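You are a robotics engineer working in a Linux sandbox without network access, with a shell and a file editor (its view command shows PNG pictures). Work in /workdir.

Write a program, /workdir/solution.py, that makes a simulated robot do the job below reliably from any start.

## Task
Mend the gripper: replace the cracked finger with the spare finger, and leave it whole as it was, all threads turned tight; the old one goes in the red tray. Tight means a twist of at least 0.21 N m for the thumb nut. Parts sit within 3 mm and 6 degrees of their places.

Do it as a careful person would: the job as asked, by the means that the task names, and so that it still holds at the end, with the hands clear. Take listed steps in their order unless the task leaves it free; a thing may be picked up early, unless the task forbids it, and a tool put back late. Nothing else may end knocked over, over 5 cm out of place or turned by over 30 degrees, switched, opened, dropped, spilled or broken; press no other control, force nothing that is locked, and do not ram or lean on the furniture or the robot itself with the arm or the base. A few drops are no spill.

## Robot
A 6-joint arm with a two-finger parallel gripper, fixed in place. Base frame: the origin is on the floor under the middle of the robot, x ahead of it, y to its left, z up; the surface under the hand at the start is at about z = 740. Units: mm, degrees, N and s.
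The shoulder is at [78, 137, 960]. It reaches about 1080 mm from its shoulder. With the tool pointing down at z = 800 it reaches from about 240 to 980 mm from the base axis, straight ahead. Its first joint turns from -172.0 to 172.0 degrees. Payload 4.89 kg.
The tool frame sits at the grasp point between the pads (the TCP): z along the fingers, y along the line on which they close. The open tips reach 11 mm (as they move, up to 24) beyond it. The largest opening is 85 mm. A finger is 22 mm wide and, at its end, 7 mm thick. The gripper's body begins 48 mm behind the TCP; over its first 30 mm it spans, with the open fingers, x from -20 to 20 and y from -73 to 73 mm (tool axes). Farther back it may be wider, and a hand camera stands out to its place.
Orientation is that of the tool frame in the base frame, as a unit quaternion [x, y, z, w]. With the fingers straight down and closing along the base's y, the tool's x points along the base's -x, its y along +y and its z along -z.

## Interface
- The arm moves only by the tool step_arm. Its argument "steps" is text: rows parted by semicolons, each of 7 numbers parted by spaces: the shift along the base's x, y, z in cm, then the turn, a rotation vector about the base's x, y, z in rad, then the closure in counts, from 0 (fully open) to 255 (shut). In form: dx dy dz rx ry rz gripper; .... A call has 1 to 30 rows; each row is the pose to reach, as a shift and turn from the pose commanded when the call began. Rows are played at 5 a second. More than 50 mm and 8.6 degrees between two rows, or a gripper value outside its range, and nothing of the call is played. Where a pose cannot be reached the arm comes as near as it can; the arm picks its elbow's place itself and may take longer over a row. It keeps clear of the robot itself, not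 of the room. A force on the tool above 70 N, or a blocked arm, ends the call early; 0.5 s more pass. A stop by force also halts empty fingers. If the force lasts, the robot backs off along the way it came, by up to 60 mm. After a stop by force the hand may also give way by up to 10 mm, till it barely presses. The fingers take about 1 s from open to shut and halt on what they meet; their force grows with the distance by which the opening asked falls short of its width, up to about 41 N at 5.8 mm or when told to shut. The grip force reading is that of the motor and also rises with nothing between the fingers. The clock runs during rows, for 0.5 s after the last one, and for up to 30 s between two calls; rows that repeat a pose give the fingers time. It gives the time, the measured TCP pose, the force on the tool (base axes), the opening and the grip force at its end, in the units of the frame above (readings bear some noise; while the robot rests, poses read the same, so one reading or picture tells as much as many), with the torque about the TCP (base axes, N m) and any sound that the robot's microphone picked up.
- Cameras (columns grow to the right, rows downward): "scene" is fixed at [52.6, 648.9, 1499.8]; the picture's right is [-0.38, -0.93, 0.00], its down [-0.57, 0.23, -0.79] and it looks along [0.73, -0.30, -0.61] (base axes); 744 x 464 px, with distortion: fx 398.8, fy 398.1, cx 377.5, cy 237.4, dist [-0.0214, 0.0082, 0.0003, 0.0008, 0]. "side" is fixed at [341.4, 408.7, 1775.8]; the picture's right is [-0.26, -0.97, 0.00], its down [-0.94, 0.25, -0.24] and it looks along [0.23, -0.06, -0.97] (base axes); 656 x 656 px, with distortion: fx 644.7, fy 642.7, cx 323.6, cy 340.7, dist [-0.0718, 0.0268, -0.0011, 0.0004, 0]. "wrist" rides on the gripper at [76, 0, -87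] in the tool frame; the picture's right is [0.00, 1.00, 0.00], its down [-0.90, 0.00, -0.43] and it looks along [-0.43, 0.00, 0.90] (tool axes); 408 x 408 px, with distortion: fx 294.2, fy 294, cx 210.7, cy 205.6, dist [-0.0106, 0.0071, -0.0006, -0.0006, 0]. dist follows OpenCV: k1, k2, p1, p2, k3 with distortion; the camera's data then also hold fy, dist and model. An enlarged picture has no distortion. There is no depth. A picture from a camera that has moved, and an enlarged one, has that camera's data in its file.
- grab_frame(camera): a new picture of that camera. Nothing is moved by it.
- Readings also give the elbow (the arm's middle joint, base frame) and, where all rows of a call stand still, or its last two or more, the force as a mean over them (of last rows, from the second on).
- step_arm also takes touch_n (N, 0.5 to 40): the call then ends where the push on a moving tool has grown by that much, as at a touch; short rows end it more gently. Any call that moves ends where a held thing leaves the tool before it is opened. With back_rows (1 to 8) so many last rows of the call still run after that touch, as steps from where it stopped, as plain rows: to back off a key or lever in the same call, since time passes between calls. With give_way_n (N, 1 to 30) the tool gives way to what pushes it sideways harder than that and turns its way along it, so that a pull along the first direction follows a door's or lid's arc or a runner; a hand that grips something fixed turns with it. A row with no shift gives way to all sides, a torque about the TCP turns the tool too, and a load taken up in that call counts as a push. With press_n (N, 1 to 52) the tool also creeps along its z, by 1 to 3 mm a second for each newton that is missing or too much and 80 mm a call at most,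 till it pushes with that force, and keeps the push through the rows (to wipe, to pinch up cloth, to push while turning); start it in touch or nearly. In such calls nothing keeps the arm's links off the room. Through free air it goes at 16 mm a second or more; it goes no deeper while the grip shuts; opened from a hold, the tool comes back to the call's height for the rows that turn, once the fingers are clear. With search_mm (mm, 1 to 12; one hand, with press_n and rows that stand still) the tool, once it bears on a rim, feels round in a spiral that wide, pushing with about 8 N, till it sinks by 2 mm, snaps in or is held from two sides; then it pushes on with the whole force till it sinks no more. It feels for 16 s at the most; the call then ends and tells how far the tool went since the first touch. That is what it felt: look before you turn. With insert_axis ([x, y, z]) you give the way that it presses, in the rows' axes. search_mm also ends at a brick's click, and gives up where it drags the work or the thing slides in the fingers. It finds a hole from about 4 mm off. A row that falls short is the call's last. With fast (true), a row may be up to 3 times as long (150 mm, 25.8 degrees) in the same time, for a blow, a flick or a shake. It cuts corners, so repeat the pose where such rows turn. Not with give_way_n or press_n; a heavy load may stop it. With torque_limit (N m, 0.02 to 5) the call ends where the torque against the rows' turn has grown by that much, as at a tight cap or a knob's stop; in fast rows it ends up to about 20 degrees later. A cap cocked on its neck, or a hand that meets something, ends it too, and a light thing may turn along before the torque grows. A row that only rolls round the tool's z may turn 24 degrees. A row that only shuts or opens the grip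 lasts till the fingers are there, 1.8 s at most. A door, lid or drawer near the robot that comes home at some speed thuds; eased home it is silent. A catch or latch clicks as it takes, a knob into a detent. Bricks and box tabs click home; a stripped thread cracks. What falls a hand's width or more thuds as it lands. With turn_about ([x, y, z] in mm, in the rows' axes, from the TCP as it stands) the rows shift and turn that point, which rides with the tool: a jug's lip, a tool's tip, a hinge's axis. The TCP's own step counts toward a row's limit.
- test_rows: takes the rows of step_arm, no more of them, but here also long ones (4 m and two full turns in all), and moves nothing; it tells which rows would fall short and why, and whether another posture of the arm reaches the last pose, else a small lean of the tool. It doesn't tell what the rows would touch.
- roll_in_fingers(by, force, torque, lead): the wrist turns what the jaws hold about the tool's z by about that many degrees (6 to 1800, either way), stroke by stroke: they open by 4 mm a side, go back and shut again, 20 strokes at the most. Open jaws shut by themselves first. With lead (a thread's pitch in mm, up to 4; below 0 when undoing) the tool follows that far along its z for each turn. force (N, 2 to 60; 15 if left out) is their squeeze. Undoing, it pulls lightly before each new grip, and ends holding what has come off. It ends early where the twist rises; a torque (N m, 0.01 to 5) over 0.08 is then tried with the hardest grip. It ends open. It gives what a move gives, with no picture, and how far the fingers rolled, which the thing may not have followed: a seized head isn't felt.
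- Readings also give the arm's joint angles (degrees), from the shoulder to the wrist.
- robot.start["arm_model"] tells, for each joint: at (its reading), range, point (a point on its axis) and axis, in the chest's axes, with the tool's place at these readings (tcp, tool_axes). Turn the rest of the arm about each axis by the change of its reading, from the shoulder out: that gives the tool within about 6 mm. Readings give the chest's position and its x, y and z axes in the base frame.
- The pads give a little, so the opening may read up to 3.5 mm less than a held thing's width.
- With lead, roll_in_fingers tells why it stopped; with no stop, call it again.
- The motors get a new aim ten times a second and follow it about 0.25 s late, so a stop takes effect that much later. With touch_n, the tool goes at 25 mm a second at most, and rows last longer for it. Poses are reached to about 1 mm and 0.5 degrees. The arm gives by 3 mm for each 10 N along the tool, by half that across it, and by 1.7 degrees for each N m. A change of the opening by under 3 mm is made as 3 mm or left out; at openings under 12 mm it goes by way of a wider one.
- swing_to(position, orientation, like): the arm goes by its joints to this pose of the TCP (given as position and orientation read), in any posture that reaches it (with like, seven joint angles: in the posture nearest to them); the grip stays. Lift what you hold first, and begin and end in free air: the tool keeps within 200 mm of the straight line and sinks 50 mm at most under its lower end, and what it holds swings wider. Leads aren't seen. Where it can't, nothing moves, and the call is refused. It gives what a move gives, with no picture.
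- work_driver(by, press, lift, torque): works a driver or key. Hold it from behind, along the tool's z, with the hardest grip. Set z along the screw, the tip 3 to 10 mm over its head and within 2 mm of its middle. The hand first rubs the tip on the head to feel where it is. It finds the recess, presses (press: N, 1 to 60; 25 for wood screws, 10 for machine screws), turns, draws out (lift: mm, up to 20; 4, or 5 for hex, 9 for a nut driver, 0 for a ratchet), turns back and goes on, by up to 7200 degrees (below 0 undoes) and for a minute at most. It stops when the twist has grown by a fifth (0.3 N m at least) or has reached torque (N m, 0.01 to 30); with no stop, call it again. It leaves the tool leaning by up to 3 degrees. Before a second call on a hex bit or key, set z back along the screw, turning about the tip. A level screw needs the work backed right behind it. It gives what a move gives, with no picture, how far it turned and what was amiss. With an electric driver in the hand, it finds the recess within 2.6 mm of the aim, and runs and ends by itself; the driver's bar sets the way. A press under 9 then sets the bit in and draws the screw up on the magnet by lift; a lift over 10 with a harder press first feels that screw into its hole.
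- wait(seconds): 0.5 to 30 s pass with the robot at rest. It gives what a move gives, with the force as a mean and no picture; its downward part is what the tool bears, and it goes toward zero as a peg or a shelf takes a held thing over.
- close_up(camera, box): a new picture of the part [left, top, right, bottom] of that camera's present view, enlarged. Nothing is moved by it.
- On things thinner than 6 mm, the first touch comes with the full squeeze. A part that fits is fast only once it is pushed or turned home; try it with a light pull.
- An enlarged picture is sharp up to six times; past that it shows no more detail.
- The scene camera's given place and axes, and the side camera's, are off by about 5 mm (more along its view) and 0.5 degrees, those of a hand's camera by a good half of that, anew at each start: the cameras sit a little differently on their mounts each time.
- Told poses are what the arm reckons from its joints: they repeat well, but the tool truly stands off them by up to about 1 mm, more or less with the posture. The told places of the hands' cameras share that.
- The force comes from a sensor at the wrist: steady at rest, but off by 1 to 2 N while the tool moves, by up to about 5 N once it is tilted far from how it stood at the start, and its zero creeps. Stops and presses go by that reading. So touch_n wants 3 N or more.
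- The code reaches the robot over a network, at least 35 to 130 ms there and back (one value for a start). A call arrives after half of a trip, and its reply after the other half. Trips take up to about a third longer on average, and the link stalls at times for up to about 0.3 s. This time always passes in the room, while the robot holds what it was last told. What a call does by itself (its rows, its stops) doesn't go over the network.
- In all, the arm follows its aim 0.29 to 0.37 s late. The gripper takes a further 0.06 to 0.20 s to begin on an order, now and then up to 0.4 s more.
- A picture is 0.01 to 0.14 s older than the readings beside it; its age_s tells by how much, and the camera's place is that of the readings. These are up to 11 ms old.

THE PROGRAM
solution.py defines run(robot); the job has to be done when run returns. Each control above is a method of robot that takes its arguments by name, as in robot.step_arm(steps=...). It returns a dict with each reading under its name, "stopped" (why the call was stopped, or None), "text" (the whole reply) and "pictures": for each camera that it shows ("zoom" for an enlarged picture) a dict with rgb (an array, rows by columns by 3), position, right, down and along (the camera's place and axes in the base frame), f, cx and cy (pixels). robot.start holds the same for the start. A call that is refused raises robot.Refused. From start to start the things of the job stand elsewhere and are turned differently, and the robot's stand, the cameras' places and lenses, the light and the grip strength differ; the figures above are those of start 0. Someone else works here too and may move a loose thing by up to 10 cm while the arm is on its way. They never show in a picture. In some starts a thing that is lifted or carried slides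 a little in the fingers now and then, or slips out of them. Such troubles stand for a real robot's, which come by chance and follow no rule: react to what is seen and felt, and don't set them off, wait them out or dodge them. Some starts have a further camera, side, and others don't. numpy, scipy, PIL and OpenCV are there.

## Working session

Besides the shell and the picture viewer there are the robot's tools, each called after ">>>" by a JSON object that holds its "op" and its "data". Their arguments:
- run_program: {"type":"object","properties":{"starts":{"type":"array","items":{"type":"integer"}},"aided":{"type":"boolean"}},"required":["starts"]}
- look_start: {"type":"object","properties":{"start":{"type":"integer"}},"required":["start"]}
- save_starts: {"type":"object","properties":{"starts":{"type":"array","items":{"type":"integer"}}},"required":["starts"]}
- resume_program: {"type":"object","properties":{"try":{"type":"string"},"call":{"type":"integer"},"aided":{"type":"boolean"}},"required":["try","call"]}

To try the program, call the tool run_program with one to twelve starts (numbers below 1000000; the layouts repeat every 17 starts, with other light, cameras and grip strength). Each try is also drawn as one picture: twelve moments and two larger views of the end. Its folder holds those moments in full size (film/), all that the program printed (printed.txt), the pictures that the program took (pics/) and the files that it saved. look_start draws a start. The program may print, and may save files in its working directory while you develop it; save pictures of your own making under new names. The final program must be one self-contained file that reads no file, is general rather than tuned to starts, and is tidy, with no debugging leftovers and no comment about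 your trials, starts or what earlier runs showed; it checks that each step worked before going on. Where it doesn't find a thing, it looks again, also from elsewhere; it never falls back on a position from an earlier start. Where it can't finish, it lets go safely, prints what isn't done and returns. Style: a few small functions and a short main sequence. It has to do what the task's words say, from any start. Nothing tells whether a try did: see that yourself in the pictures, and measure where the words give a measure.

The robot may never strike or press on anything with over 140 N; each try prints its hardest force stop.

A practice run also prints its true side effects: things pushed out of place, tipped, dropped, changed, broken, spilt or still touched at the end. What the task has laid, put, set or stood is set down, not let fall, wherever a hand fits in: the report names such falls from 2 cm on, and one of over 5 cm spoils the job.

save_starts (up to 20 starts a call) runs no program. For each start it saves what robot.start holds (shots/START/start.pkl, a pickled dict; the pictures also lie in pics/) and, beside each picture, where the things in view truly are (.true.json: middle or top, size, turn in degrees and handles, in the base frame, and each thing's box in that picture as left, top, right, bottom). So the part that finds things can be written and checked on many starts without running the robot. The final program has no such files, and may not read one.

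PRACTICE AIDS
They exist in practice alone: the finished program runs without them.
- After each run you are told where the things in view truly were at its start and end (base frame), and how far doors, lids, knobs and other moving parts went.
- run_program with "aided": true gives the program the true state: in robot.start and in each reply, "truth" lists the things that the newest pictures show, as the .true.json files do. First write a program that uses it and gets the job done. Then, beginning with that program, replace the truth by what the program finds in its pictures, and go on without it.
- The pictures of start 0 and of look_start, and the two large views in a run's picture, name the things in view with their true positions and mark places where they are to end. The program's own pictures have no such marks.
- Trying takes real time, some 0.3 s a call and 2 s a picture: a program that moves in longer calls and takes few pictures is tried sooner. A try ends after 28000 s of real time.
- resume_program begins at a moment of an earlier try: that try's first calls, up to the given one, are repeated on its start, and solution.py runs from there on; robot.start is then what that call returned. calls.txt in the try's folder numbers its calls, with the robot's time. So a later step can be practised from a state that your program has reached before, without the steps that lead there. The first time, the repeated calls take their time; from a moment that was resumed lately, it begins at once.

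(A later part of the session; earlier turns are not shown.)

>>> {"op": "run_program", "data": {"starts": [7001,7002,7003,7004,7005,7006,7007,7008,7009,7010,7011,7012]}}

```text
start 7001: the program ran to its end; ended at 1027 s after 375 calls; force stops 0; side effects: none; picture: runs/046_start7001/film.png
truly, at the start (base frame, mm): blue finger middle [640.0, 380.0, 820.0], turned -90.0 degrees; blue finger middle [640.0, 315.0, 820.0], turned -90.0 degrees; blue finger middle [640.0, 250.0, 820.0], turned -90.0 degrees; spare finger middle [696.0, -46.0, 772.0], turned -83.0 degrees; blue finger middle [640.0, 120.0, 820.0], turned -90.0 degrees; keeper plate middle [640.0, 250.0, 809.0], turned -90.0 degrees; thumb nut middle [640.0, 428.0, 815.0], turned -90.0 degrees; thumb nut middle [640.0, 72.0, 815.0], turned -90.0 degrees; cracked finger middle [640.0, 185.0, 820.0], turned -90.0 degrees; red tray top [682.0, 509.0, 744.0], turned -20.0 degrees
truly, at the end (base frame, mm): blue finger middle [640.0, 380.0, 820.0], turned -90.0 degrees; blue finger middle [640.0, 315.0, 820.0], turned -90.0 degrees; blue finger middle [640.0, 250.0, 820.0], turned -90.0 degrees; spare finger middle [640.0, 185.0, 820.0], turned -90.0 degrees; blue finger middle [640.0, 120.0, 820.0], turned -90.0 degrees; keeper plate middle [640.0, 250.0, 809.0], turned -90.0 degrees; thumb nut middle [640.0, 428.0, 815.0], turned -91.0 degrees; thumb nut middle [640.0, 72.0, 815.0], turned -91.0 degrees; cracked finger middle [682.0, 508.0, 772.0], turned -80.0 degrees; red tray top [682.0, 509.0, 744.0], turned -20.0 degrees; green tray middle [696.0, -46.0, 750.0], turned -83.0 degrees; leaflet middle [928.0, 227.0, 873.0], turned -101.0 degrees
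The gripper is mended.

start 7002: the program ran to its end; ended at 1038 s after 375 calls; force stops 0; side effects: none; picture: runs/046_start7002/film.png
truly, at the start (base frame, mm): blue finger middle [640.0, 430.0, 820.0], turned -90.0 degrees; blue finger middle [640.0, 365.0, 820.0], turned -90.0 degrees; blue finger middle [640.0, 300.0, 820.0], turned -90.0 degrees; spare finger middle [525.0, 65.0, 772.0], turned -88.0 degrees; blue finger middle [640.0, 170.0, 820.0], turned -90.0 degrees; keeper plate middle [640.0, 300.0, 809.0], turned -90.0 degrees; thumb nut middle [640.0, 478.0, 815.0], turned -90.0 degrees; thumb nut middle [640.0, 122.0, 815.0], turned -90.0 degrees; cracked finger middle [640.0, 235.0, 820.0], turned -90.0 degrees
truly, at the end (base frame, mm): blue finger middle [640.0, 430.0, 820.0], turned -90.0 degrees; blue finger middle [640.0, 365.0, 820.0], turned -90.0 degrees; blue finger middle [640.0, 300.0, 820.0], turned -90.0 degrees; spare finger middle [640.0, 235.0, 820.0], turned -90.0 degrees; blue finger middle [640.0, 170.0, 820.0], turned -90.0 degrees; keeper plate middle [640.0, 300.0, 809.0], turned -90.0 degrees; thumb nut middle [640.0, 478.0, 815.0], turned -91.0 degrees; thumb nut middle [640.0, 122.0, 815.0], turned -93.0 degrees; cracked finger middle [692.0, 497.0, 772.0], turned -179.0 degrees; red tray top [674.0, 495.0, 744.0], turned 31.0 degrees; green tray middle [525.0, 65.0, 750.0], turned -88.0 degrees; leaflet middle [931.0, 297.0, 873.0], turned -87.0 degrees; red tray middle [674.0, 495.0, 750.0], turned 31.0 degrees
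The gripper is mended.

start 7003: the program ran to its end; ended at 1049 s after 381 calls; force stops 0; side effects: none; picture: runs/046_start7003/film.png
truly, at the start (base frame, mm): blue finger middle [640.0, 430.0, 820.0], turned -90.0 degrees; blue finger middle [640.0, 365.0, 820.0], turned -90.0 degrees; blue finger middle [640.0, 300.0, 820.0], turned -90.0 degrees; spare finger middle [542.0, 35.0, 772.0], turned -116.0 degrees; blue finger middle [640.0, 170.0, 820.0], turned -90.0 degrees; keeper plate middle [640.0, 300.0, 809.0], turned -90.0 degrees; thumb nut middle [640.0, 478.0, 815.0], turned -90.0 degrees; thumb nut middle [640.0, 122.0, 815.0], turned -90.0 degrees; cracked finger middle [640.0, 235.0, 820.0], turned -90.0 degrees; red tray top [714.0, 520.0, 744.0], turned -96.0 degrees
truly, at the end (base frame, mm): blue finger middle [640.0, 430.0, 820.0], turned -90.0 degrees; blue finger middle [640.0, 365.0, 820.0], turned -90.0 degrees; blue finger middle [640.0, 300.0, 820.0], turned -90.0 degrees; spare finger middle [640.0, 235.0, 820.0], turned -90.0 degrees; blue finger middle [640.0, 170.0, 820.0], turned -90.0 degrees; keeper plate middle [640.0, 300.0, 809.0], turned -90.0 degrees; thumb nut middle [640.0, 478.0, 815.0], turned -94.0 degrees; thumb nut middle [640.0, 122.0, 815.0], turned -93.0 degrees; cracked finger middle [698.0, 522.0, 772.0], turned -97.0 degrees; red tray top [714.0, 520.0, 744.0], turned -96.0 degrees; green tray middle [542.0, 35.0, 750.0], turned -116.0 degrees; leaflet middle [915.0, 269.0, 873.0], turned -85.0 degrees
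The gripper is mended.

start 7004: the program ran to its end; ended at 1020 s after 387 calls; force stops 0; side effects: none; picture: runs/046_start7004/film.png
truly, at the start (base frame, mm): blue finger middle [640.0, 480.0, 820.0], turned -90.0 degrees; blue finger middle [640.0, 415.0, 820.0], turned -90.0 degrees; blue finger middle [640.0, 350.0, 820.0], turned -90.0 degrees; spare finger middle [589.0, 42.0, 772.0], turned -125.0 degrees; blue finger middle [640.0, 220.0, 820.0], turned -90.0 degrees; keeper plate middle [640.0, 350.0, 809.0], turned -90.0 degrees; thumb nut middle [640.0, 528.0, 815.0], turned -90.0 degrees; thumb nut middle [640.0, 172.0, 815.0], turned -90.0 degrees; cracked finger middle [640.0, 285.0, 820.0], turned -90.0 degrees; red tray top [636.0, 627.0, 744.0], turned -152.0 degrees; green tray middle [589.0, 42.0, 750.0], turned -125.0 degrees
truly, at the end (base frame, mm): blue finger middle [640.0, 480.0, 820.0], turned -90.0 degrees; blue finger middle [640.0, 415.0, 820.0], turned -90.0 degrees; blue finger middle [640.0, 350.0, 820.0], turned -90.0 degrees; spare finger middle [640.0, 285.0, 820.0], turned -90.0 degrees; blue finger middle [640.0, 220.0, 820.0], turned -90.0 degrees; keeper plate middle [640.0, 350.0, 809.0], turned -90.0 degrees; thumb nut middle [640.0, 528.0, 815.0], turned -98.0 degrees; thumb nut middle [640.0, 172.0, 815.0], turned -94.0 degrees; cracked finger middle [636.0, 627.0, 772.0], turned -92.0 degrees; red tray top [636.0, 627.0, 744.0], turned -152.0 degrees; green tray middle [589.0, 42.0, 750.0], turned -125.0 degrees; leaflet middle [831.0, 328.0, 873.0], turned -90.0 degrees
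The gripper is mended.

start 7005: the program ran to its end; ended at 1041 s after 396 calls; force stops 0; side effects: none; picture: runs/046_start7005/film.png
truly, at the start (base frame, mm): blue finger middle [740.0, 80.0, 820.0], turned -90.0 degrees; blue finger middle [740.0, 15.0, 820.0], turned -90.0 degrees; blue finger middle [740.0, -50.0, 820.0], turned -90.0 degrees; spare finger middle [781.0, -385.0, 772.0], turned -78.0 degrees; blue finger middle [740.0, -180.0, 820.0], turned -90.0 degrees; keeper plate middle [740.0, -50.0, 809.0], turned -90.0 degrees; thumb nut middle [740.0, 128.0, 815.0], turned -90.0 degrees; thumb nut middle [740.0, -228.0, 815.0], turned -90.0 degrees; cracked finger middle [740.0, -115.0, 820.0], turned -90.0 degrees; red tray top [716.0, 159.0, 744.0], turned 146.0 degrees; red tray middle [716.0, 159.0, 750.0], turned 146.0 degrees; leaflet middle [930.0, -60.0, 873.0], turned -87.0 degrees
truly, at the end (base frame, mm): blue finger middle [740.0, 80.0, 820.0], turned -90.0 degrees; blue finger middle [740.0, 15.0, 820.0], turned -90.0 degrees; blue finger middle [740.0, -50.0, 820.0], turned -90.0 degrees; spare finger middle [740.0, -115.0, 820.0], turned -90.0 degrees; blue finger middle [740.0, -180.0, 820.0], turned -90.0 degrees; keeper plate middle [740.0, -50.0, 809.0], turned -90.0 degrees; thumb nut middle [740.0, 128.0, 815.0], turned -91.0 degrees; thumb nut middle [740.0, -228.0, 815.0], turned -94.0 degrees; cracked finger middle [700.0, 179.0, 772.0], turned -34.0 degrees; red tray top [716.0, 159.0, 744.0], turned 146.0 degrees; green tray middle [781.0, -385.0, 750.0], turned -78.0 degrees; leaflet middle [930.0, -60.0, 873.0], turned -87.0 degrees
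The gripper is mended.

start 7006: the program ran to its end; ended at 1100 s after 402 calls; force stops 0; side effects: none; picture: runs/046_start7006/film.png
truly, at the start (base frame, mm): blue finger middle [640.0, 430.0, 820.0], turned -90.0 degrees; blue finger middle [640.0, 365.0, 820.0], turned -90.0 degrees; blue finger middle [640.0, 300.0, 820.0], turned -90.0 degrees; spare finger middle [538.0, 41.0, 772.0], turned -111.0 degrees; blue finger middle [640.0, 170.0, 820.0], turned -90.0 degrees; keeper plate middle [640.0, 300.0, 809.0], turned -90.0 degrees; thumb nut middle [640.0, 478.0, 815.0], turned -90.0 degrees; thumb nut middle [640.0, 122.0, 815.0], turned -90.0 degrees; cracked finger middle [640.0, 235.0, 820.0], turned -90.0 degrees; red tray top [672.0, 547.0, 744.0], turned -106.0 degrees
truly, at the end (base frame, mm): blue finger middle [640.0, 430.0, 820.0], turned -90.0 degrees; blue finger middle [640.0, 365.0, 820.0], turned -90.0 degrees; blue finger middle [640.0, 300.0, 820.0], turned -90.0 degrees; spare finger middle [640.0, 235.0, 820.0], turned -90.0 degrees; blue finger middle [640.0, 170.0, 820.0], turned -90.0 degrees; keeper plate middle [640.0, 301.0, 809.0], turned -90.0 degrees; thumb nut middle [640.0, 478.0, 815.0], turned -78.0 degrees; thumb nut middle [640.0, 122.0, 815.0], turned -94.0 degrees; cracked finger middle [672.0, 547.0, 772.0], turned -76.0 degrees; red tray top [672.0, 547.0, 744.0], turned -106.0 degrees; green tray middle [538.0, 41.0, 750.0], turned -111.0 degrees; leaflet middle [908.0, 313.0, 873.0], turned -80.0 degrees
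Setback: the left thumb nut could not be gripped.
The gripper is mended.

start 7007: the program ran to its end; ended at 1004 s after 375 calls; force stops 0; side effects: none; picture: runs/046_start7007/film.png
truly, at the start (base frame, mm): blue finger middle [640.0, 580.0, 820.0], turned -90.0 degrees; blue finger middle [640.0, 515.0, 820.0], turned -90.0 degrees; blue finger middle [640.0, 450.0, 820.0], turned -90.0 degrees; spare finger middle [569.0, 235.0, 772.0], turned -98.0 degrees; blue finger middle [640.0, 320.0, 820.0], turned -90.0 degrees; keeper plate middle [640.0, 450.0, 809.0], turned -90.0 degrees; thumb nut middle [640.0, 628.0, 815.0], turned -90.0 degrees; thumb nut middle [640.0, 272.0, 815.0], turned -90.0 degrees; cracked finger middle [640.0, 385.0, 820.0], turned -90.0 degrees; red tray top [610.0, 722.0, 744.0], turned 87.0 degrees; green tray middle [569.0, 235.0, 750.0], turned -98.0 degrees; leaflet middle [857.0, 457.0, 873.0], turned -96.0 degrees
truly, at the end (base frame, mm): blue finger middle [640.0, 580.0, 820.0], turned -90.0 degrees; blue finger middle [640.0, 515.0, 820.0], turned -90.0 degrees; blue finger middle [640.0, 450.0, 820.0], turned -90.0 degrees; spare finger middle [640.0, 385.0, 820.0], turned -90.0 degrees; blue finger middle [640.0, 320.0, 820.0], turned -90.0 degrees; keeper plate middle [641.0, 450.0, 809.0], turned -90.0 degrees; thumb nut middle [640.0, 628.0, 815.0], turned -94.0 degrees; thumb nut middle [640.0, 272.0, 815.0], turned -94.0 degrees; cracked finger middle [610.0, 721.0, 772.0], turned -94.0 degrees; red tray top [610.0, 722.0, 744.0], turned 87.0 degrees; green tray middle [569.0, 235.0, 750.0], turned -98.0 degrees; leaflet middle [857.0, 457.0, 873.0], turned -96.0 degrees
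The gripper is mended.

start 7008: the program ran to its end; ended at 1053 s after 377 calls; force stops 0; side effects: none; picture: runs/046_start7008/film.png
truly, at the start (base frame, mm): blue finger middle [640.0, 480.0, 820.0], turned -90.0 degrees; blue finger middle [640.0, 415.0, 820.0], turned -90.0 degrees; blue finger middle [640.0, 350.0, 820.0], turned -90.0 degrees; spare finger middle [750.0, 72.0, 772.0], turned -123.0 degrees; blue finger middle [640.0, 220.0, 820.0], turned -90.0 degrees; keeper plate middle [640.0, 350.0, 809.0], turned -90.0 degrees; thumb nut middle [640.0, 528.0, 815.0], turned -90.0 degrees; thumb nut middle [640.0, 172.0, 815.0], turned -90.0 degrees; cracked finger middle [640.0, 285.0, 820.0], turned -90.0 degrees; red tray top [545.0, 543.0, 744.0], turned 94.0 degrees
truly, at the end (base frame, mm): blue finger middle [640.0, 480.0, 820.0], turned -90.0 degrees; blue finger middle [640.0, 415.0, 820.0], turned -90.0 degrees; blue finger middle [640.0, 350.0, 820.0], turned -90.0 degrees; spare finger middle [640.0, 285.0, 820.0], turned -90.0 degrees; blue finger middle [640.0, 220.0, 820.0], turned -90.0 degrees; keeper plate middle [640.0, 350.0, 809.0], turned -90.0 degrees; thumb nut middle [640.0, 528.0, 815.0], turned -94.0 degrees; thumb nut middle [640.0, 172.0, 815.0], turned -93.0 degrees; cracked finger middle [546.0, 543.0, 772.0], turned -86.0 degrees; red tray top [545.0, 543.0, 744.0], turned 94.0 degrees; green tray middle [750.0, 72.0, 750.0], turned -123.0 degrees; leaflet middle [866.0, 441.0, 873.0], turned -90.0 degrees
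The gripper is mended.

start 7009: the program ran to its end; ended at 1081 s after 382 calls; force stops 0; side effects: none; picture: runs/046_start7009/film.png
truly, at the start (base frame, mm): blue finger middle [740.0, 530.0, 820.0], turned -90.0 degrees; blue finger middle [740.0, 465.0, 820.0], turned -90.0 degrees; blue finger middle [740.0, 400.0, 820.0], turned -90.0 degrees; spare finger middle [666.0, 113.0, 772.0], turned -85.0 degrees; blue finger middle [740.0, 270.0, 820.0], turned -90.0 degrees; keeper plate middle [740.0, 400.0, 809.0], turned -90.0 degrees; thumb nut middle [740.0, 578.0, 815.0], turned -90.0 degrees; thumb nut middle [740.0, 222.0, 815.0], turned -90.0 degrees; cracked finger middle [740.0, 335.0, 820.0], turned -90.0 degrees; red tray top [765.0, 635.0, 744.0], turned 156.0 degrees
truly, at the end (base frame, mm): blue finger middle [740.0, 530.0, 820.0], turned -90.0 degrees; blue finger middle [740.0, 465.0, 820.0], turned -90.0 degrees; blue finger middle [740.0, 400.0, 820.0], turned -90.0 degrees; spare finger middle [740.0, 335.0, 820.0], turned -90.0 degrees; blue finger middle [740.0, 270.0, 820.0], turned -90.0 degrees; keeper plate middle [740.0, 401.0, 809.0], turned -90.0 degrees; thumb nut middle [740.0, 578.0, 815.0], turned -94.0 degrees; thumb nut middle [740.0, 222.0, 815.0], turned -94.0 degrees; cracked finger middle [760.0, 640.0, 772.0], turned 64.0 degrees; red tray top [765.0, 635.0, 744.0], turned 156.0 degrees; green tray middle [666.0, 113.0, 750.0], turned -85.0 degrees; leaflet middle [1004.0, 413.0, 873.0], turned -81.0 degrees
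The gripper is mended.

start 7010: the program ran to its end; ended at 1127 s after 406 calls; force stops 0; side effects: none; picture: runs/046_start7010/film.png
truly, at the start (base frame, mm): blue finger middle [640.0, 530.0, 820.0], turned -90.0 degrees; blue finger middle [640.0, 465.0, 820.0], turned -90.0 degrees; blue finger middle [640.0, 400.0, 820.0], turned -90.0 degrees; spare finger middle [539.0, 232.0, 772.0], turned -111.0 degrees; blue finger middle [640.0, 270.0, 820.0], turned -90.0 degrees; keeper plate middle [640.0, 400.0, 809.0], turned -90.0 degrees; thumb nut middle [640.0, 578.0, 815.0], turned -90.0 degrees; thumb nut middle [640.0, 222.0, 815.0], turned -90.0 degrees; cracked finger middle [640.0, 335.0, 820.0], turned -90.0 degrees; red tray top [663.0, 656.0, 744.0], turned 75.0 degrees; green tray middle [539.0, 232.0, 750.0], turned -111.0 degrees
truly, at the end (base frame, mm): blue finger middle [640.0, 530.0, 820.0], turned -90.0 degrees; blue finger middle [640.0, 465.0, 820.0], turned -90.0 degrees; blue finger middle [640.0, 400.0, 820.0], turned -90.0 degrees; spare finger middle [640.0, 335.0, 820.0], turned -90.0 degrees; blue finger middle [640.0, 270.0, 820.0], turned -90.0 degrees; keeper plate middle [640.0, 401.0, 809.0], turned -90.0 degrees; thumb nut middle [640.0, 578.0, 815.0], turned -94.0 degrees; thumb nut middle [640.0, 222.0, 815.0], turned -93.0 degrees; cracked finger middle [663.0, 656.0, 772.0], turned -74.0 degrees; red tray top [663.0, 656.0, 744.0], turned 75.0 degrees; green tray middle [539.0, 232.0, 750.0], turned -111.0 degrees; leaflet middle [879.0, 425.0, 873.0], turned -94.0 degrees
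Setback: the left thumb nut could not be gripped.
The gripper is mended.

start 7011: the program ran to its end; ended at 1061 s after 380 calls; force stops 0; side effects: none; picture: runs/046_start7011/film.png
truly, at the start (base frame, mm): blue finger middle [690.0, 580.0, 820.0], turned -90.0 degrees; blue finger middle [690.0, 515.0, 820.0], turned -90.0 degrees; blue finger middle [690.0, 450.0, 820.0], turned -90.0 degrees; spare finger middle [737.0, 142.0, 772.0], turned -119.0 degrees; blue finger middle [690.0, 320.0, 820.0], turned -90.0 degrees; keeper plate middle [690.0, 450.0, 809.0], turned -90.0 degrees; thumb nut middle [690.0, 628.0, 815.0], turned -90.0 degrees; thumb nut middle [690.0, 272.0, 815.0], turned -90.0 degrees; cracked finger middle [690.0, 385.0, 820.0], turned -90.0 degrees; red tray top [587.0, 605.0, 744.0], turned -38.0 degrees; green tray middle [737.0, 142.0, 750.0], turned -119.0 degrees
truly, at the end (base frame, mm): blue finger middle [690.0, 580.0, 820.0], turned -90.0 degrees; blue finger middle [690.0, 515.0, 820.0], turned -90.0 degrees; blue finger middle [690.0, 450.0, 820.0], turned -90.0 degrees; spare finger middle [690.0, 385.0, 820.0], turned -90.0 degrees; blue finger middle [690.0, 320.0, 820.0], turned -90.0 degrees; keeper plate middle [690.0, 451.0, 809.0], turned -90.0 degrees; thumb nut middle [690.0, 628.0, 815.0], turned -90.0 degrees; thumb nut middle [690.0, 272.0, 815.0], turned -94.0 degrees; cracked finger middle [588.0, 605.0, 772.0], turned -98.0 degrees; red tray top [587.0, 605.0, 744.0], turned -38.0 degrees; green tray middle [737.0, 142.0, 750.0], turned -119.0 degrees; leaflet middle [948.0, 490.0, 873.0], turned -90.0 degrees; red tray middle [587.0, 605.0, 750.0], turned -38.0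 degrees
The gripper is mended.

start 7012: the program ran to its end; ended at 1169 s after 435 calls; force stops 0; side effects: none; picture: runs/046_start7012/film.png
truly, at the start (base frame, mm): blue finger middle [792.0, -467.0, 820.0], turned -135.0 degrees; blue finger middle [746.0, -513.0, 820.0], turned -135.0 degrees; blue finger middle [700.0, -559.0, 820.0], turned -135.0 degrees; spare finger middle [529.0, -767.0, 772.0], turned -109.0 degrees; blue finger middle [608.0, -651.0, 820.0], turned -135.0 degrees; keeper plate middle [700.0, -559.0, 809.0], turned -135.0 degrees; thumb nut middle [826.0, -433.0, 815.0], turned -135.0 degrees; thumb nut middle [574.0, -684.0, 815.0], turned -135.0 degrees; cracked finger middle [654.0, -605.0, 820.0], turned -135.0 degrees; red tray top [847.0, -406.0, 744.0], turned 63.0 degrees
truly, at the end (base frame, mm): blue finger middle [792.0, -467.0, 820.0], turned -135.0 degrees; blue finger middle [746.0, -513.0, 820.0], turned -135.0 degrees; blue finger middle [700.0, -559.0, 820.0], turned -135.0 degrees; spare finger middle [654.0, -605.0, 820.0], turned -135.0 degrees; blue finger middle [608.0, -651.0, 820.0], turned -135.0 degrees; keeper plate middle [701.0, -558.0, 809.0], turned -135.0 degrees; thumb nut middle [826.0, -433.0, 815.0], turned -139.0 degrees; thumb nut middle [574.0, -684.0, 815.0], turned -139.0 degrees; cracked finger middle [858.0, -385.0, 772.0], turned -117.0 degrees; red tray top [847.0, -406.0, 744.0], turned 63.0 degrees; green tray middle [529.0, -767.0, 750.0], turned -109.0 degrees; leaflet middle [871.0, -719.0, 873.0], turned -141.0 degrees
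Setback: the left thumb nut could not be gripped.
Setback: the right thumb nut did not get to its place.
The gripper is mended.
```

View /workdir/runs/046_start7012/film.png

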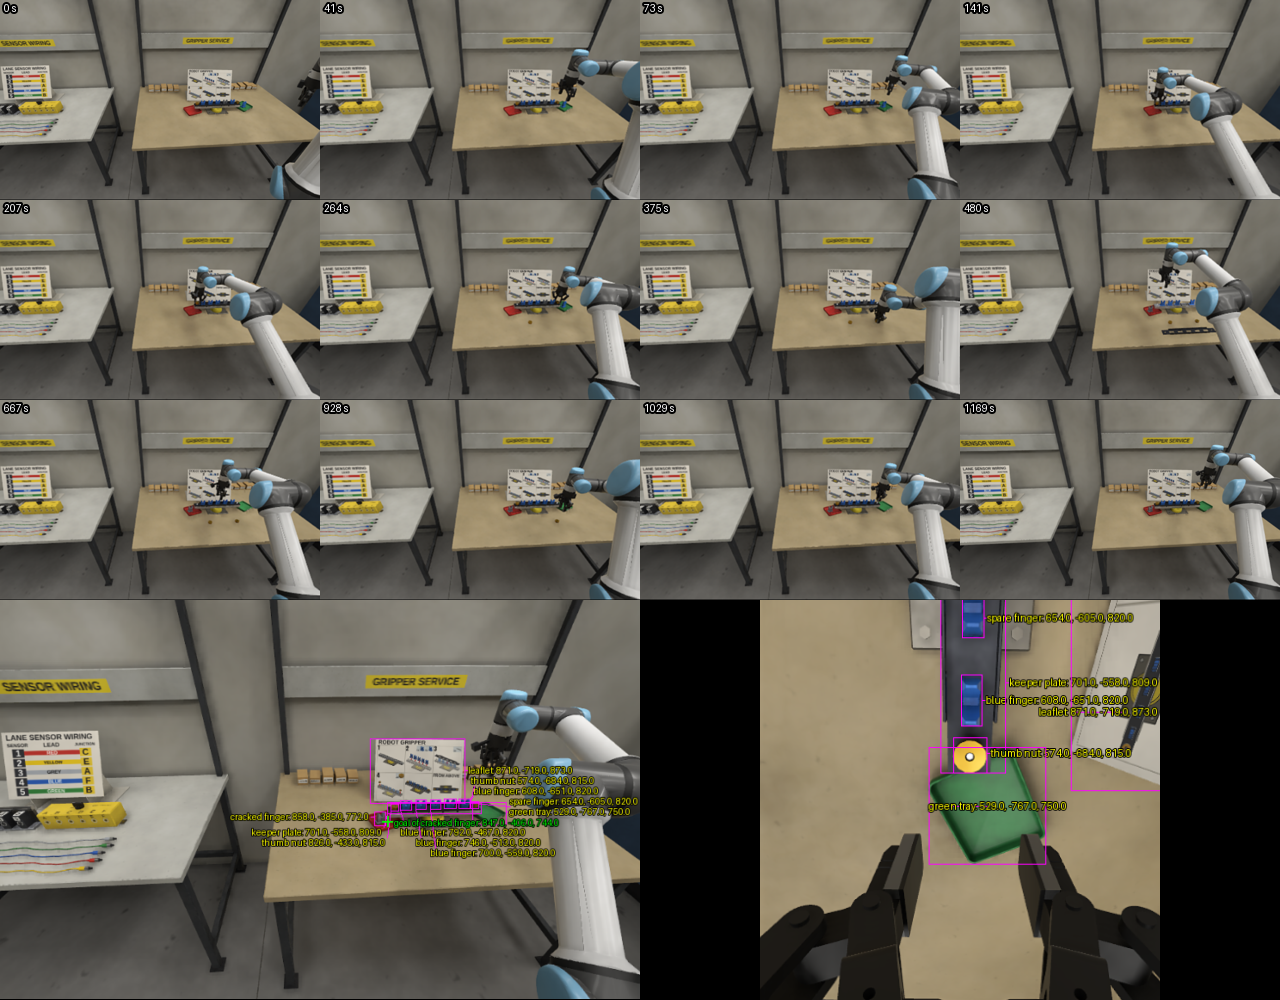

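>>> {"op": "run_program", "data": {"starts": [7013,7014,7015,7016,7017,7018,7019,7020,7021,7022,7023,7024]}}

```text
start 7013: the program ran to its end; ended at 1015 s after 376 calls; force stops 0; side effects: none; picture: runs/047_start7013/film.png
truly, at the start (base frame, mm): blue finger middle [740.0, 480.0, 820.0], turned -90.0 degrees; blue finger middle [740.0, 415.0, 820.0], turned -90.0 degrees; blue finger middle [740.0, 350.0, 820.0], turned -90.0 degrees; spare finger middle [632.0, 45.0, 772.0], turned -84.0 degrees; blue finger middle [740.0, 220.0, 820.0], turned -90.0 degrees; keeper plate middle [740.0, 350.0, 809.0], turned -90.0 degrees; thumb nut middle [740.0, 528.0, 815.0], turned -90.0 degrees; thumb nut middle [740.0, 172.0, 815.0], turned -90.0 degrees; cracked finger middle [740.0, 285.0, 820.0], turned -90.0 degrees; red tray top [752.0, 564.0, 744.0], turned 124.0 degrees
truly, at the end (base frame, mm): blue finger middle [740.0, 480.0, 820.0], turned -90.0 degrees; blue finger middle [740.0, 415.0, 820.0], turned -90.0 degrees; blue finger middle [740.0, 350.0, 820.0], turned -90.0 degrees; spare finger middle [740.0, 285.0, 820.0], turned -90.0 degrees; blue finger middle [740.0, 220.0, 820.0], turned -90.0 degrees; keeper plate middle [740.0, 349.0, 809.0], turned -90.0 degrees; thumb nut middle [740.0, 528.0, 815.0], turned -98.0 degrees; thumb nut middle [740.0, 172.0, 815.0], turned -91.0 degrees; cracked finger middle [750.0, 581.0, 772.0], turned 94.0 degrees; red tray top [752.0, 564.0, 744.0], turned 124.0 degrees; green tray middle [632.0, 45.0, 750.0], turned -84.0 degrees; leaflet middle [1020.0, 329.0, 873.0], turned -90.0 degrees
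The gripper is mended.

start 7014: the program ran to its end; ended at 1038 s after 375 calls; force stops 0; side effects: none; picture: runs/047_start7014/film.png
truly, at the start (base frame, mm): blue finger middle [690.0, 430.0, 820.0], turned -90.0 degrees; blue finger middle [690.0, 365.0, 820.0], turned -90.0 degrees; blue finger middle [690.0, 300.0, 820.0], turned -90.0 degrees; spare finger middle [665.0, 7.0, 772.0], turned -126.0 degrees; blue finger middle [690.0, 170.0, 820.0], turned -90.0 degrees; keeper plate middle [690.0, 300.0, 809.0], turned -90.0 degrees; thumb nut middle [690.0, 478.0, 815.0], turned -90.0 degrees; thumb nut middle [690.0, 122.0, 815.0], turned -90.0 degrees; cracked finger middle [690.0, 235.0, 820.0], turned -90.0 degrees; red tray top [678.0, 525.0, 744.0], turned 37.0 degrees; green tray middle [665.0, 7.0, 750.0], turned -126.0 degrees; leaflet middle [898.0, 239.0, 873.0], turned -84.0 degrees
truly, at the end (base frame, mm): blue finger middle [690.0, 430.0, 820.0], turned -90.0 degrees; blue finger middle [690.0, 365.0, 820.0], turned -90.0 degrees; blue finger middle [690.0, 300.0, 820.0], turned -90.0 degrees; spare finger middle [690.0, 235.0, 820.0], turned -90.0 degrees; blue finger middle [690.0, 170.0, 820.0], turned -90.0 degrees; keeper plate middle [690.0, 301.0, 809.0], turned -90.0 degrees; thumb nut middle [690.0, 478.0, 815.0], turned -94.0 degrees; thumb nut middle [690.0, 122.0, 815.0], turned -91.0 degrees; cracked finger middle [673.0, 532.0, 772.0], turned 96.0 degrees; red tray top [678.0, 525.0, 744.0], turned 37.0 degrees; green tray middle [665.0, 7.0, 750.0], turned -126.0 degrees; leaflet middle [898.0, 239.0, 873.0], turned -84.0 degrees
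The gripper is mended.

start 7015: the program ran to its end; ended at 1074 s after 382 calls; force stops 0; side effects: none; picture: runs/047_start7015/film.png
truly, at the start (base frame, mm): blue finger middle [640.0, 380.0, 820.0], turned -90.0 degrees; blue finger middle [640.0, 315.0, 820.0], turned -90.0 degrees; blue finger middle [640.0, 250.0, 820.0], turned -90.0 degrees; spare finger middle [770.0, -58.0, 772.0], turned -61.0 degrees; blue finger middle [640.0, 120.0, 820.0], turned -90.0 degrees; keeper plate middle [640.0, 250.0, 809.0], turned -90.0 degrees; thumb nut middle [640.0, 428.0, 815.0], turned -90.0 degrees; thumb nut middle [640.0, 72.0, 815.0], turned -90.0 degrees; cracked finger middle [640.0, 185.0, 820.0], turned -90.0 degrees; red tray top [602.0, 467.0, 744.0], turned 67.0 degrees; red tray middle [602.0, 467.0, 750.0], turned 67.0 degrees
truly, at the end (base frame, mm): blue finger middle [640.0, 380.0, 820.0], turned -90.0 degrees; blue finger middle [640.0, 315.0, 820.0], turned -90.0 degrees; blue finger middle [640.0, 250.0, 820.0], turned -90.0 degrees; spare finger middle [640.0, 185.0, 820.0], turned -90.0 degrees; blue finger middle [640.0, 120.0, 820.0], turned -90.0 degrees; keeper plate middle [641.0, 250.0, 809.0], turned -90.0 degrees; thumb nut middle [640.0, 428.0, 815.0], turned -97.0 degrees; thumb nut middle [640.0, 72.0, 815.0], turned -95.0 degrees; cracked finger middle [588.0, 473.0, 772.0], turned -24.0 degrees; red tray top [602.0, 467.0, 744.0], turned 67.0 degrees; green tray middle [770.0, -58.0, 750.0], turned -61.0 degrees; leaflet middle [858.0, 322.0, 873.0], turned -91.0 degrees
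The gripper is mended.

start 7016: the program ran to its end; ended at 1022 s after 375 calls; force stops 0; side effects: none; picture: runs/047_start7016/film.png
truly, at the start (base frame, mm): blue finger middle [740.0, 480.0, 820.0], turned -90.0 degrees; blue finger middle [740.0, 415.0, 820.0], turned -90.0 degrees; blue finger middle [740.0, 350.0, 820.0], turned -90.0 degrees; spare finger middle [675.0, 125.0, 772.0], turned -52.0 degrees; blue finger middle [740.0, 220.0, 820.0], turned -90.0 degrees; keeper plate middle [740.0, 350.0, 809.0], turned -90.0 degrees; thumb nut middle [740.0, 528.0, 815.0], turned -90.0 degrees; thumb nut middle [740.0, 172.0, 815.0], turned -90.0 degrees; cracked finger middle [740.0, 285.0, 820.0], turned -90.0 degrees; red tray top [663.0, 571.0, 744.0], turned 88.0 degrees; green tray middle [675.0, 125.0, 750.0], turned -52.0 degrees
truly, at the end (base frame, mm): blue finger middle [740.0, 480.0, 820.0], turned -90.0 degrees; blue finger middle [740.0, 415.0, 820.0], turned -90.0 degrees; blue finger middle [740.0, 350.0, 820.0], turned -90.0 degrees; spare finger middle [740.0, 285.0, 820.0], turned -90.0 degrees; blue finger middle [740.0, 220.0, 820.0], turned -90.0 degrees; keeper plate middle [740.0, 351.0, 809.0], turned -90.0 degrees; thumb nut middle [740.0, 528.0, 815.0], turned -91.0 degrees; thumb nut middle [740.0, 172.0, 815.0], turned -94.0 degrees; cracked finger middle [664.0, 570.0, 772.0], turned -92.0 degrees; red tray top [663.0, 571.0, 744.0], turned 88.0 degrees; green tray middle [675.0, 125.0, 750.0], turned -52.0 degrees; leaflet middle [998.0, 336.0, 873.0], turned -89.0 degrees
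The gripper is mended.

start 7017: the program ran to its end; ended at 1025 s after 375 calls; force stops 0; side effects: none; picture: runs/047_start7017/film.png
truly, at the start (base frame, mm): blue finger middle [380.0, -640.0, 820.0], turned 180.0 degrees; blue finger middle [315.0, -640.0, 820.0], turned 180.0 degrees; blue finger middle [250.0, -640.0, 820.0], turned 180.0 degrees; spare finger middle [48.0, -515.0, 772.0], turned -149.0 degrees; blue finger middle [120.0, -640.0, 820.0], turned 180.0 degrees; keeper plate middle [250.0, -640.0, 809.0], turned 180.0 degrees; thumb nut middle [428.0, -640.0, 815.0], turned -180.0 degrees; thumb nut middle [72.0, -640.0, 815.0], turned -180.0 degrees; cracked finger middle [185.0, -640.0, 820.0], turned 180.0 degrees; red tray top [464.0, -625.0, 744.0], turned 144.0 degrees; green tray middle [48.0, -515.0, 750.0], turned -149.0 degrees
truly, at the end (base frame, mm): blue finger middle [380.0, -640.0, 820.0], turned 180.0 degrees; blue finger middle [315.0, -640.0, 820.0], turned 180.0 degrees; blue finger middle [250.0, -640.0, 820.0], turned 180.0 degrees; spare finger middle [185.0, -640.0, 820.0], turned 180.0 degrees; blue finger middle [120.0, -640.0, 820.0], turned 180.0 degrees; keeper plate middle [249.0, -640.0, 809.0], turned -180.0 degrees; thumb nut middle [428.0, -640.0, 815.0], turned 177.0 degrees; thumb nut middle [72.0, -640.0, 815.0], turned 180.0 degrees; cracked finger middle [487.0, -632.0, 772.0], turned -7.0 degrees; red tray top [464.0, -625.0, 744.0], turned 144.0 degrees; green tray middle [48.0, -515.0, 750.0], turned -149.0 degrees; leaflet middle [225.0, -916.0, 873.0], turned -170.0 degrees
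The gripper is mended.

start 7018: the program ran to its end; ended at 1039 s after 377 calls; force stops 0; side effects: none; picture: runs/047_start7018/film.png
truly, at the start (base frame, mm): blue finger middle [640.0, 380.0, 820.0], turned -90.0 degrees; blue finger middle [640.0, 315.0, 820.0], turned -90.0 degrees; blue finger middle [640.0, 250.0, 820.0], turned -90.0 degrees; spare finger middle [696.0, -46.0, 772.0], turned -83.0 degrees; blue finger middle [640.0, 120.0, 820.0], turned -90.0 degrees; keeper plate middle [640.0, 250.0, 809.0], turned -90.0 degrees; thumb nut middle [640.0, 428.0, 815.0], turned -90.0 degrees; thumb nut middle [640.0, 72.0, 815.0], turned -90.0 degrees; cracked finger middle [640.0, 185.0, 820.0], turned -90.0 degrees; red tray top [682.0, 509.0, 744.0], turned -20.0 degrees; red tray middle [682.0, 509.0, 750.0], turned -20.0 degrees
truly, at the end (base frame, mm): blue finger middle [640.0, 380.0, 820.0], turned -90.0 degrees; blue finger middle [640.0, 315.0, 820.0], turned -90.0 degrees; blue finger middle [640.0, 250.0, 820.0], turned -90.0 degrees; spare finger middle [640.0, 185.0, 820.0], turned -90.0 degrees; blue finger middle [640.0, 120.0, 820.0], turned -90.0 degrees; keeper plate middle [641.0, 250.0, 809.0], turned -90.0 degrees; thumb nut middle [640.0, 428.0, 815.0], turned -94.0 degrees; thumb nut middle [640.0, 72.0, 815.0], turned -94.0 degrees; cracked finger middle [682.0, 509.0, 772.0], turned -80.0 degrees; red tray top [682.0, 509.0, 744.0], turned -20.0 degrees; green tray middle [696.0, -46.0, 750.0], turned -83.0 degrees; leaflet middle [928.0, 227.0, 873.0], turned -101.0 degrees
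The gripper is mended.

start 7019: the program ran to its end; ended at 1025 s after 377 calls; force stops 0; side effects: none; picture: runs/047_start7019/film.png
truly, at the start (base frame, mm): blue finger middle [640.0, 430.0, 820.0], turned -90.0 degrees; blue finger middle [640.0, 365.0, 820.0], turned -90.0 degrees; blue finger middle [640.0, 300.0, 820.0], turned -90.0 degrees; spare finger middle [525.0, 65.0, 772.0], turned -88.0 degrees; blue finger middle [640.0, 170.0, 820.0], turned -90.0 degrees; keeper plate middle [640.0, 300.0, 809.0], turned -90.0 degrees; thumb nut middle [640.0, 478.0, 815.0], turned -90.0 degrees; thumb nut middle [640.0, 122.0, 815.0], turned -90.0 degrees; cracked finger middle [640.0, 235.0, 820.0], turned -90.0 degrees; green tray middle [525.0, 65.0, 750.0], turned -88.0 degrees
truly, at the end (base frame, mm): blue finger middle [640.0, 430.0, 820.0], turned -90.0 degrees; blue finger middle [640.0, 365.0, 820.0], turned -90.0 degrees; blue finger middle [640.0, 300.0, 820.0], turned -90.0 degrees; spare finger middle [640.0, 235.0, 820.0], turned -89.0 degrees; blue finger middle [640.0, 170.0, 820.0], turned -90.0 degrees; keeper plate middle [640.0, 300.0, 809.0], turned -90.0 degrees; thumb nut middle [640.0, 478.0, 815.0], turned -94.0 degrees; thumb nut middle [640.0, 122.0, 815.0], turned -97.0 degrees; cracked finger middle [693.0, 497.0, 772.0], turned -179.0 degrees; red tray top [674.0, 495.0, 744.0], turned 31.0 degrees; green tray middle [525.0, 65.0, 750.0], turned -88.0 degrees; leaflet middle [931.0, 297.0, 873.0], turned -87.0 degrees; red tray middle [674.0, 495.0, 750.0], turned 31.0 degrees
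The gripper is mended.

start 7020: the program ran to its end; ended at 1030 s after 377 calls; force stops 0; side effects: none; picture: runs/047_start7020/film.png
truly, at the start (base frame, mm): blue finger middle [640.0, 430.0, 820.0], turned -90.0 degrees; blue finger middle [640.0, 365.0, 820.0], turned -90.0 degrees; blue finger middle [640.0, 300.0, 820.0], turned -90.0 degrees; spare finger middle [542.0, 35.0, 772.0], turned -116.0 degrees; blue finger middle [640.0, 170.0, 820.0], turned -90.0 degrees; keeper plate middle [640.0, 300.0, 809.0], turned -90.0 degrees; thumb nut middle [640.0, 478.0, 815.0], turned -90.0 degrees; thumb nut middle [640.0, 122.0, 815.0], turned -90.0 degrees; cracked finger middle [640.0, 235.0, 820.0], turned -90.0 degrees; red tray top [714.0, 520.0, 744.0], turned -96.0 degrees; green tray middle [542.0, 35.0, 750.0], turned -116.0 degrees
truly, at the end (base frame, mm): blue finger middle [640.0, 430.0, 820.0], turned -90.0 degrees; blue finger middle [640.0, 365.0, 820.0], turned -90.0 degrees; blue finger middle [640.0, 300.0, 820.0], turned -90.0 degrees; spare finger middle [640.0, 235.0, 820.0], turned -90.0 degrees; blue finger middle [640.0, 170.0, 820.0], turned -90.0 degrees; keeper plate middle [641.0, 301.0, 809.0], turned -90.0 degrees; thumb nut middle [640.0, 478.0, 815.0], turned -98.0 degrees; thumb nut middle [640.0, 122.0, 815.0], turned -94.0 degrees; cracked finger middle [699.0, 523.0, 772.0], turned -96.0 degrees; red tray top [714.0, 520.0, 744.0], turned -96.0 degrees; green tray middle [542.0, 35.0, 750.0], turned -116.0 degrees; leaflet middle [915.0, 269.0, 873.0], turned -85.0 degrees
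The gripper is mended.

start 7021: the program ran to its end; ended at 1029 s after 375 calls; force stops 0; side effects: none; picture: runs/047_start7021/film.png
truly, at the start (base frame, mm): blue finger middle [640.0, 480.0, 820.0], turned -90.0 degrees; blue finger middle [640.0, 415.0, 820.0], turned -90.0 degrees; blue finger middle [640.0, 350.0, 820.0], turned -90.0 degrees; spare finger middle [589.0, 42.0, 772.0], turned -125.0 degrees; blue finger middle [640.0, 220.0, 820.0], turned -90.0 degrees; keeper plate middle [640.0, 350.0, 809.0], turned -90.0 degrees; thumb nut middle [640.0, 528.0, 815.0], turned -90.0 degrees; thumb nut middle [640.0, 172.0, 815.0], turned -90.0 degrees; cracked finger middle [640.0, 285.0, 820.0], turned -90.0 degrees; red tray top [636.0, 627.0, 744.0], turned -152.0 degrees; leaflet middle [831.0, 328.0, 873.0], turned -90.0 degrees; red tray middle [636.0, 627.0, 750.0], turned -152.0 degrees
truly, at the end (base frame, mm): blue finger middle [640.0, 480.0, 820.0], turned -90.0 degrees; blue finger middle [640.0, 415.0, 820.0], turned -90.0 degrees; blue finger middle [640.0, 350.0, 820.0], turned -90.0 degrees; spare finger middle [640.0, 285.0, 820.0], turned -90.0 degrees; blue finger middle [640.0, 220.0, 820.0], turned -90.0 degrees; keeper plate middle [640.0, 350.0, 809.0], turned -90.0 degrees; thumb nut middle [640.0, 528.0, 815.0], turned -94.0 degrees; thumb nut middle [640.0, 172.0, 815.0], turned -91.0 degrees; cracked finger middle [636.0, 627.0, 772.0], turned -94.0 degrees; red tray top [636.0, 627.0, 744.0], turned -152.0 degrees; green tray middle [589.0, 43.0, 750.0], turned -125.0 degrees; leaflet middle [831.0, 328.0, 873.0], turned -90.0 degrees
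The gripper is mended.

start 7022: the program ran to its end; ended at 1036 s after 374 calls; force stops 0; side effects: none; picture: runs/047_start7022/film.png
truly, at the start (base frame, mm): blue finger middle [740.0, 80.0, 820.0], turned -90.0 degrees; blue finger middle [740.0, 15.0, 820.0], turned -90.0 degrees; blue finger middle [740.0, -50.0, 820.0], turned -90.0 degrees; spare finger middle [781.0, -385.0, 772.0], turned -78.0 degrees; blue finger middle [740.0, -180.0, 820.0], turned -90.0 degrees; keeper plate middle [740.0, -50.0, 809.0], turned -90.0 degrees; thumb nut middle [740.0, 128.0, 815.0], turned -90.0 degrees; thumb nut middle [740.0, -228.0, 815.0], turned -90.0 degrees; cracked finger middle [740.0, -115.0, 820.0], turned -90.0 degrees; red tray top [716.0, 159.0, 744.0], turned 146.0 degrees
truly, at the end (base frame, mm): blue finger middle [740.0, 80.0, 820.0], turned -90.0 degrees; blue finger middle [740.0, 15.0, 820.0], turned -90.0 degrees; blue finger middle [740.0, -50.0, 820.0], turned -90.0 degrees; spare finger middle [740.0, -115.0, 820.0], turned -90.0 degrees; blue finger middle [740.0, -180.0, 820.0], turned -90.0 degrees; keeper plate middle [740.0, -50.0, 809.0], turned -90.0 degrees; thumb nut middle [740.0, 128.0, 815.0], turned -94.0 degrees; thumb nut middle [740.0, -228.0, 815.0], turned -91.0 degrees; cracked finger middle [701.0, 179.0, 772.0], turned -64.0 degrees; red tray top [716.0, 159.0, 744.0], turned 146.0 degrees; green tray middle [781.0, -385.0, 750.0], turned -78.0 degrees; leaflet middle [930.0, -60.0, 873.0], turned -87.0 degrees
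The gripper is mended.

start 7023: the program ran to its end; ended at 1038 s after 376 calls; force stops 0; side effects: none; picture: runs/047_start7023/film.png
truly, at the start (base frame, mm): blue finger middle [640.0, 430.0, 820.0], turned -90.0 degrees; blue finger middle [640.0, 365.0, 820.0], turned -90.0 degrees; blue finger middle [640.0, 300.0, 820.0], turned -90.0 degrees; spare finger middle [538.0, 41.0, 772.0], turned -111.0 degrees; blue finger middle [640.0, 170.0, 820.0], turned -90.0 degrees; keeper plate middle [640.0, 300.0, 809.0], turned -90.0 degrees; thumb nut middle [640.0, 478.0, 815.0], turned -90.0 degrees; thumb nut middle [640.0, 122.0, 815.0], turned -90.0 degrees; cracked finger middle [640.0, 235.0, 820.0], turned -90.0 degrees; red tray top [672.0, 547.0, 744.0], turned -106.0 degrees; green tray middle [538.0, 41.0, 750.0], turned -111.0 degrees; leaflet middle [908.0, 313.0, 873.0], turned -80.0 degrees; red tray middle [672.0, 547.0, 750.0], turned -106.0 degrees
truly, at the end (base frame, mm): blue finger middle [640.0, 430.0, 820.0], turned -90.0 degrees; blue finger middle [640.0, 365.0, 820.0], turned -90.0 degrees; blue finger middle [640.0, 300.0, 820.0], turned -90.0 degrees; spare finger middle [640.0, 235.0, 820.0], turned -90.0 degrees; blue finger middle [640.0, 170.0, 820.0], turned -90.0 degrees; keeper plate middle [640.0, 300.0, 809.0], turned -90.0 degrees; thumb nut middle [640.0, 478.0, 815.0], turned -94.0 degrees; thumb nut middle [640.0, 122.0, 815.0], turned -94.0 degrees; cracked finger middle [672.0, 546.0, 772.0], turned -76.0 degrees; red tray top [672.0, 547.0, 744.0], turned -106.0 degrees; green tray middle [538.0, 41.0, 750.0], turned -111.0 degrees; leaflet middle [908.0, 313.0, 873.0], turned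 -80.0 degrees
The gripper is mended.

start 7024: the program ran to its end; ended at 1440 s after 521 calls; force stops 0; side effects: scrap tray was pushed out of place; picture: runs/047_start7024/film.png
truly, at the start (base frame, mm): blue finger middle [640.0, 580.0, 820.0], turned -90.0 degrees; blue finger middle [640.0, 515.0, 820.0], turned -90.0 degrees; blue finger middle [640.0, 450.0, 820.0], turned -90.0 degrees; spare finger middle [569.0, 235.0, 772.0], turned -98.0 degrees; blue finger middle [640.0, 320.0, 820.0], turned -90.0 degrees; keeper plate middle [640.0, 450.0, 809.0], turned -90.0 degrees; thumb nut middle [640.0, 628.0, 815.0], turned -90.0 degrees; thumb nut middle [640.0, 272.0, 815.0], turned -90.0 degrees; cracked finger middle [640.0, 385.0, 820.0], turned -90.0 degrees; red tray top [610.0, 722.0, 744.0], turned 87.0 degrees; green tray middle [569.0, 235.0, 750.0], turned -98.0 degrees
truly, at the end (base frame, mm): blue finger middle [640.0, 580.0, 820.0], turned -90.0 degrees; blue finger middle [640.0, 515.0, 820.0], turned -90.0 degrees; blue finger middle [640.0, 450.0, 820.0], turned -90.0 degrees; spare finger middle [640.0, 385.0, 820.0], turned -90.0 degrees; blue finger middle [640.0, 320.0, 820.0], turned -90.0 degrees; keeper plate middle [640.0, 450.0, 809.0], turned -90.0 degrees; thumb nut middle [640.0, 628.0, 815.0], turned 175.0 degrees; thumb nut middle [640.0, 272.0, 815.0], turned -94.0 degrees; cracked finger middle [638.0, 799.0, 772.0], turned -80.0 degrees; red tray top [631.0, 795.0, 744.0], turned 74.0 degrees; green tray middle [569.0, 235.0, 750.0], turned -98.0 degrees; leaflet middle [857.0, 457.0, 873.0], turned -96.0 degrees
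Setback: the cracked finger did not get to its place.
Setback: the cracked finger did not get to its place.
Setback: the left thumb nut did not get to its place.
The gripper is mended.
```

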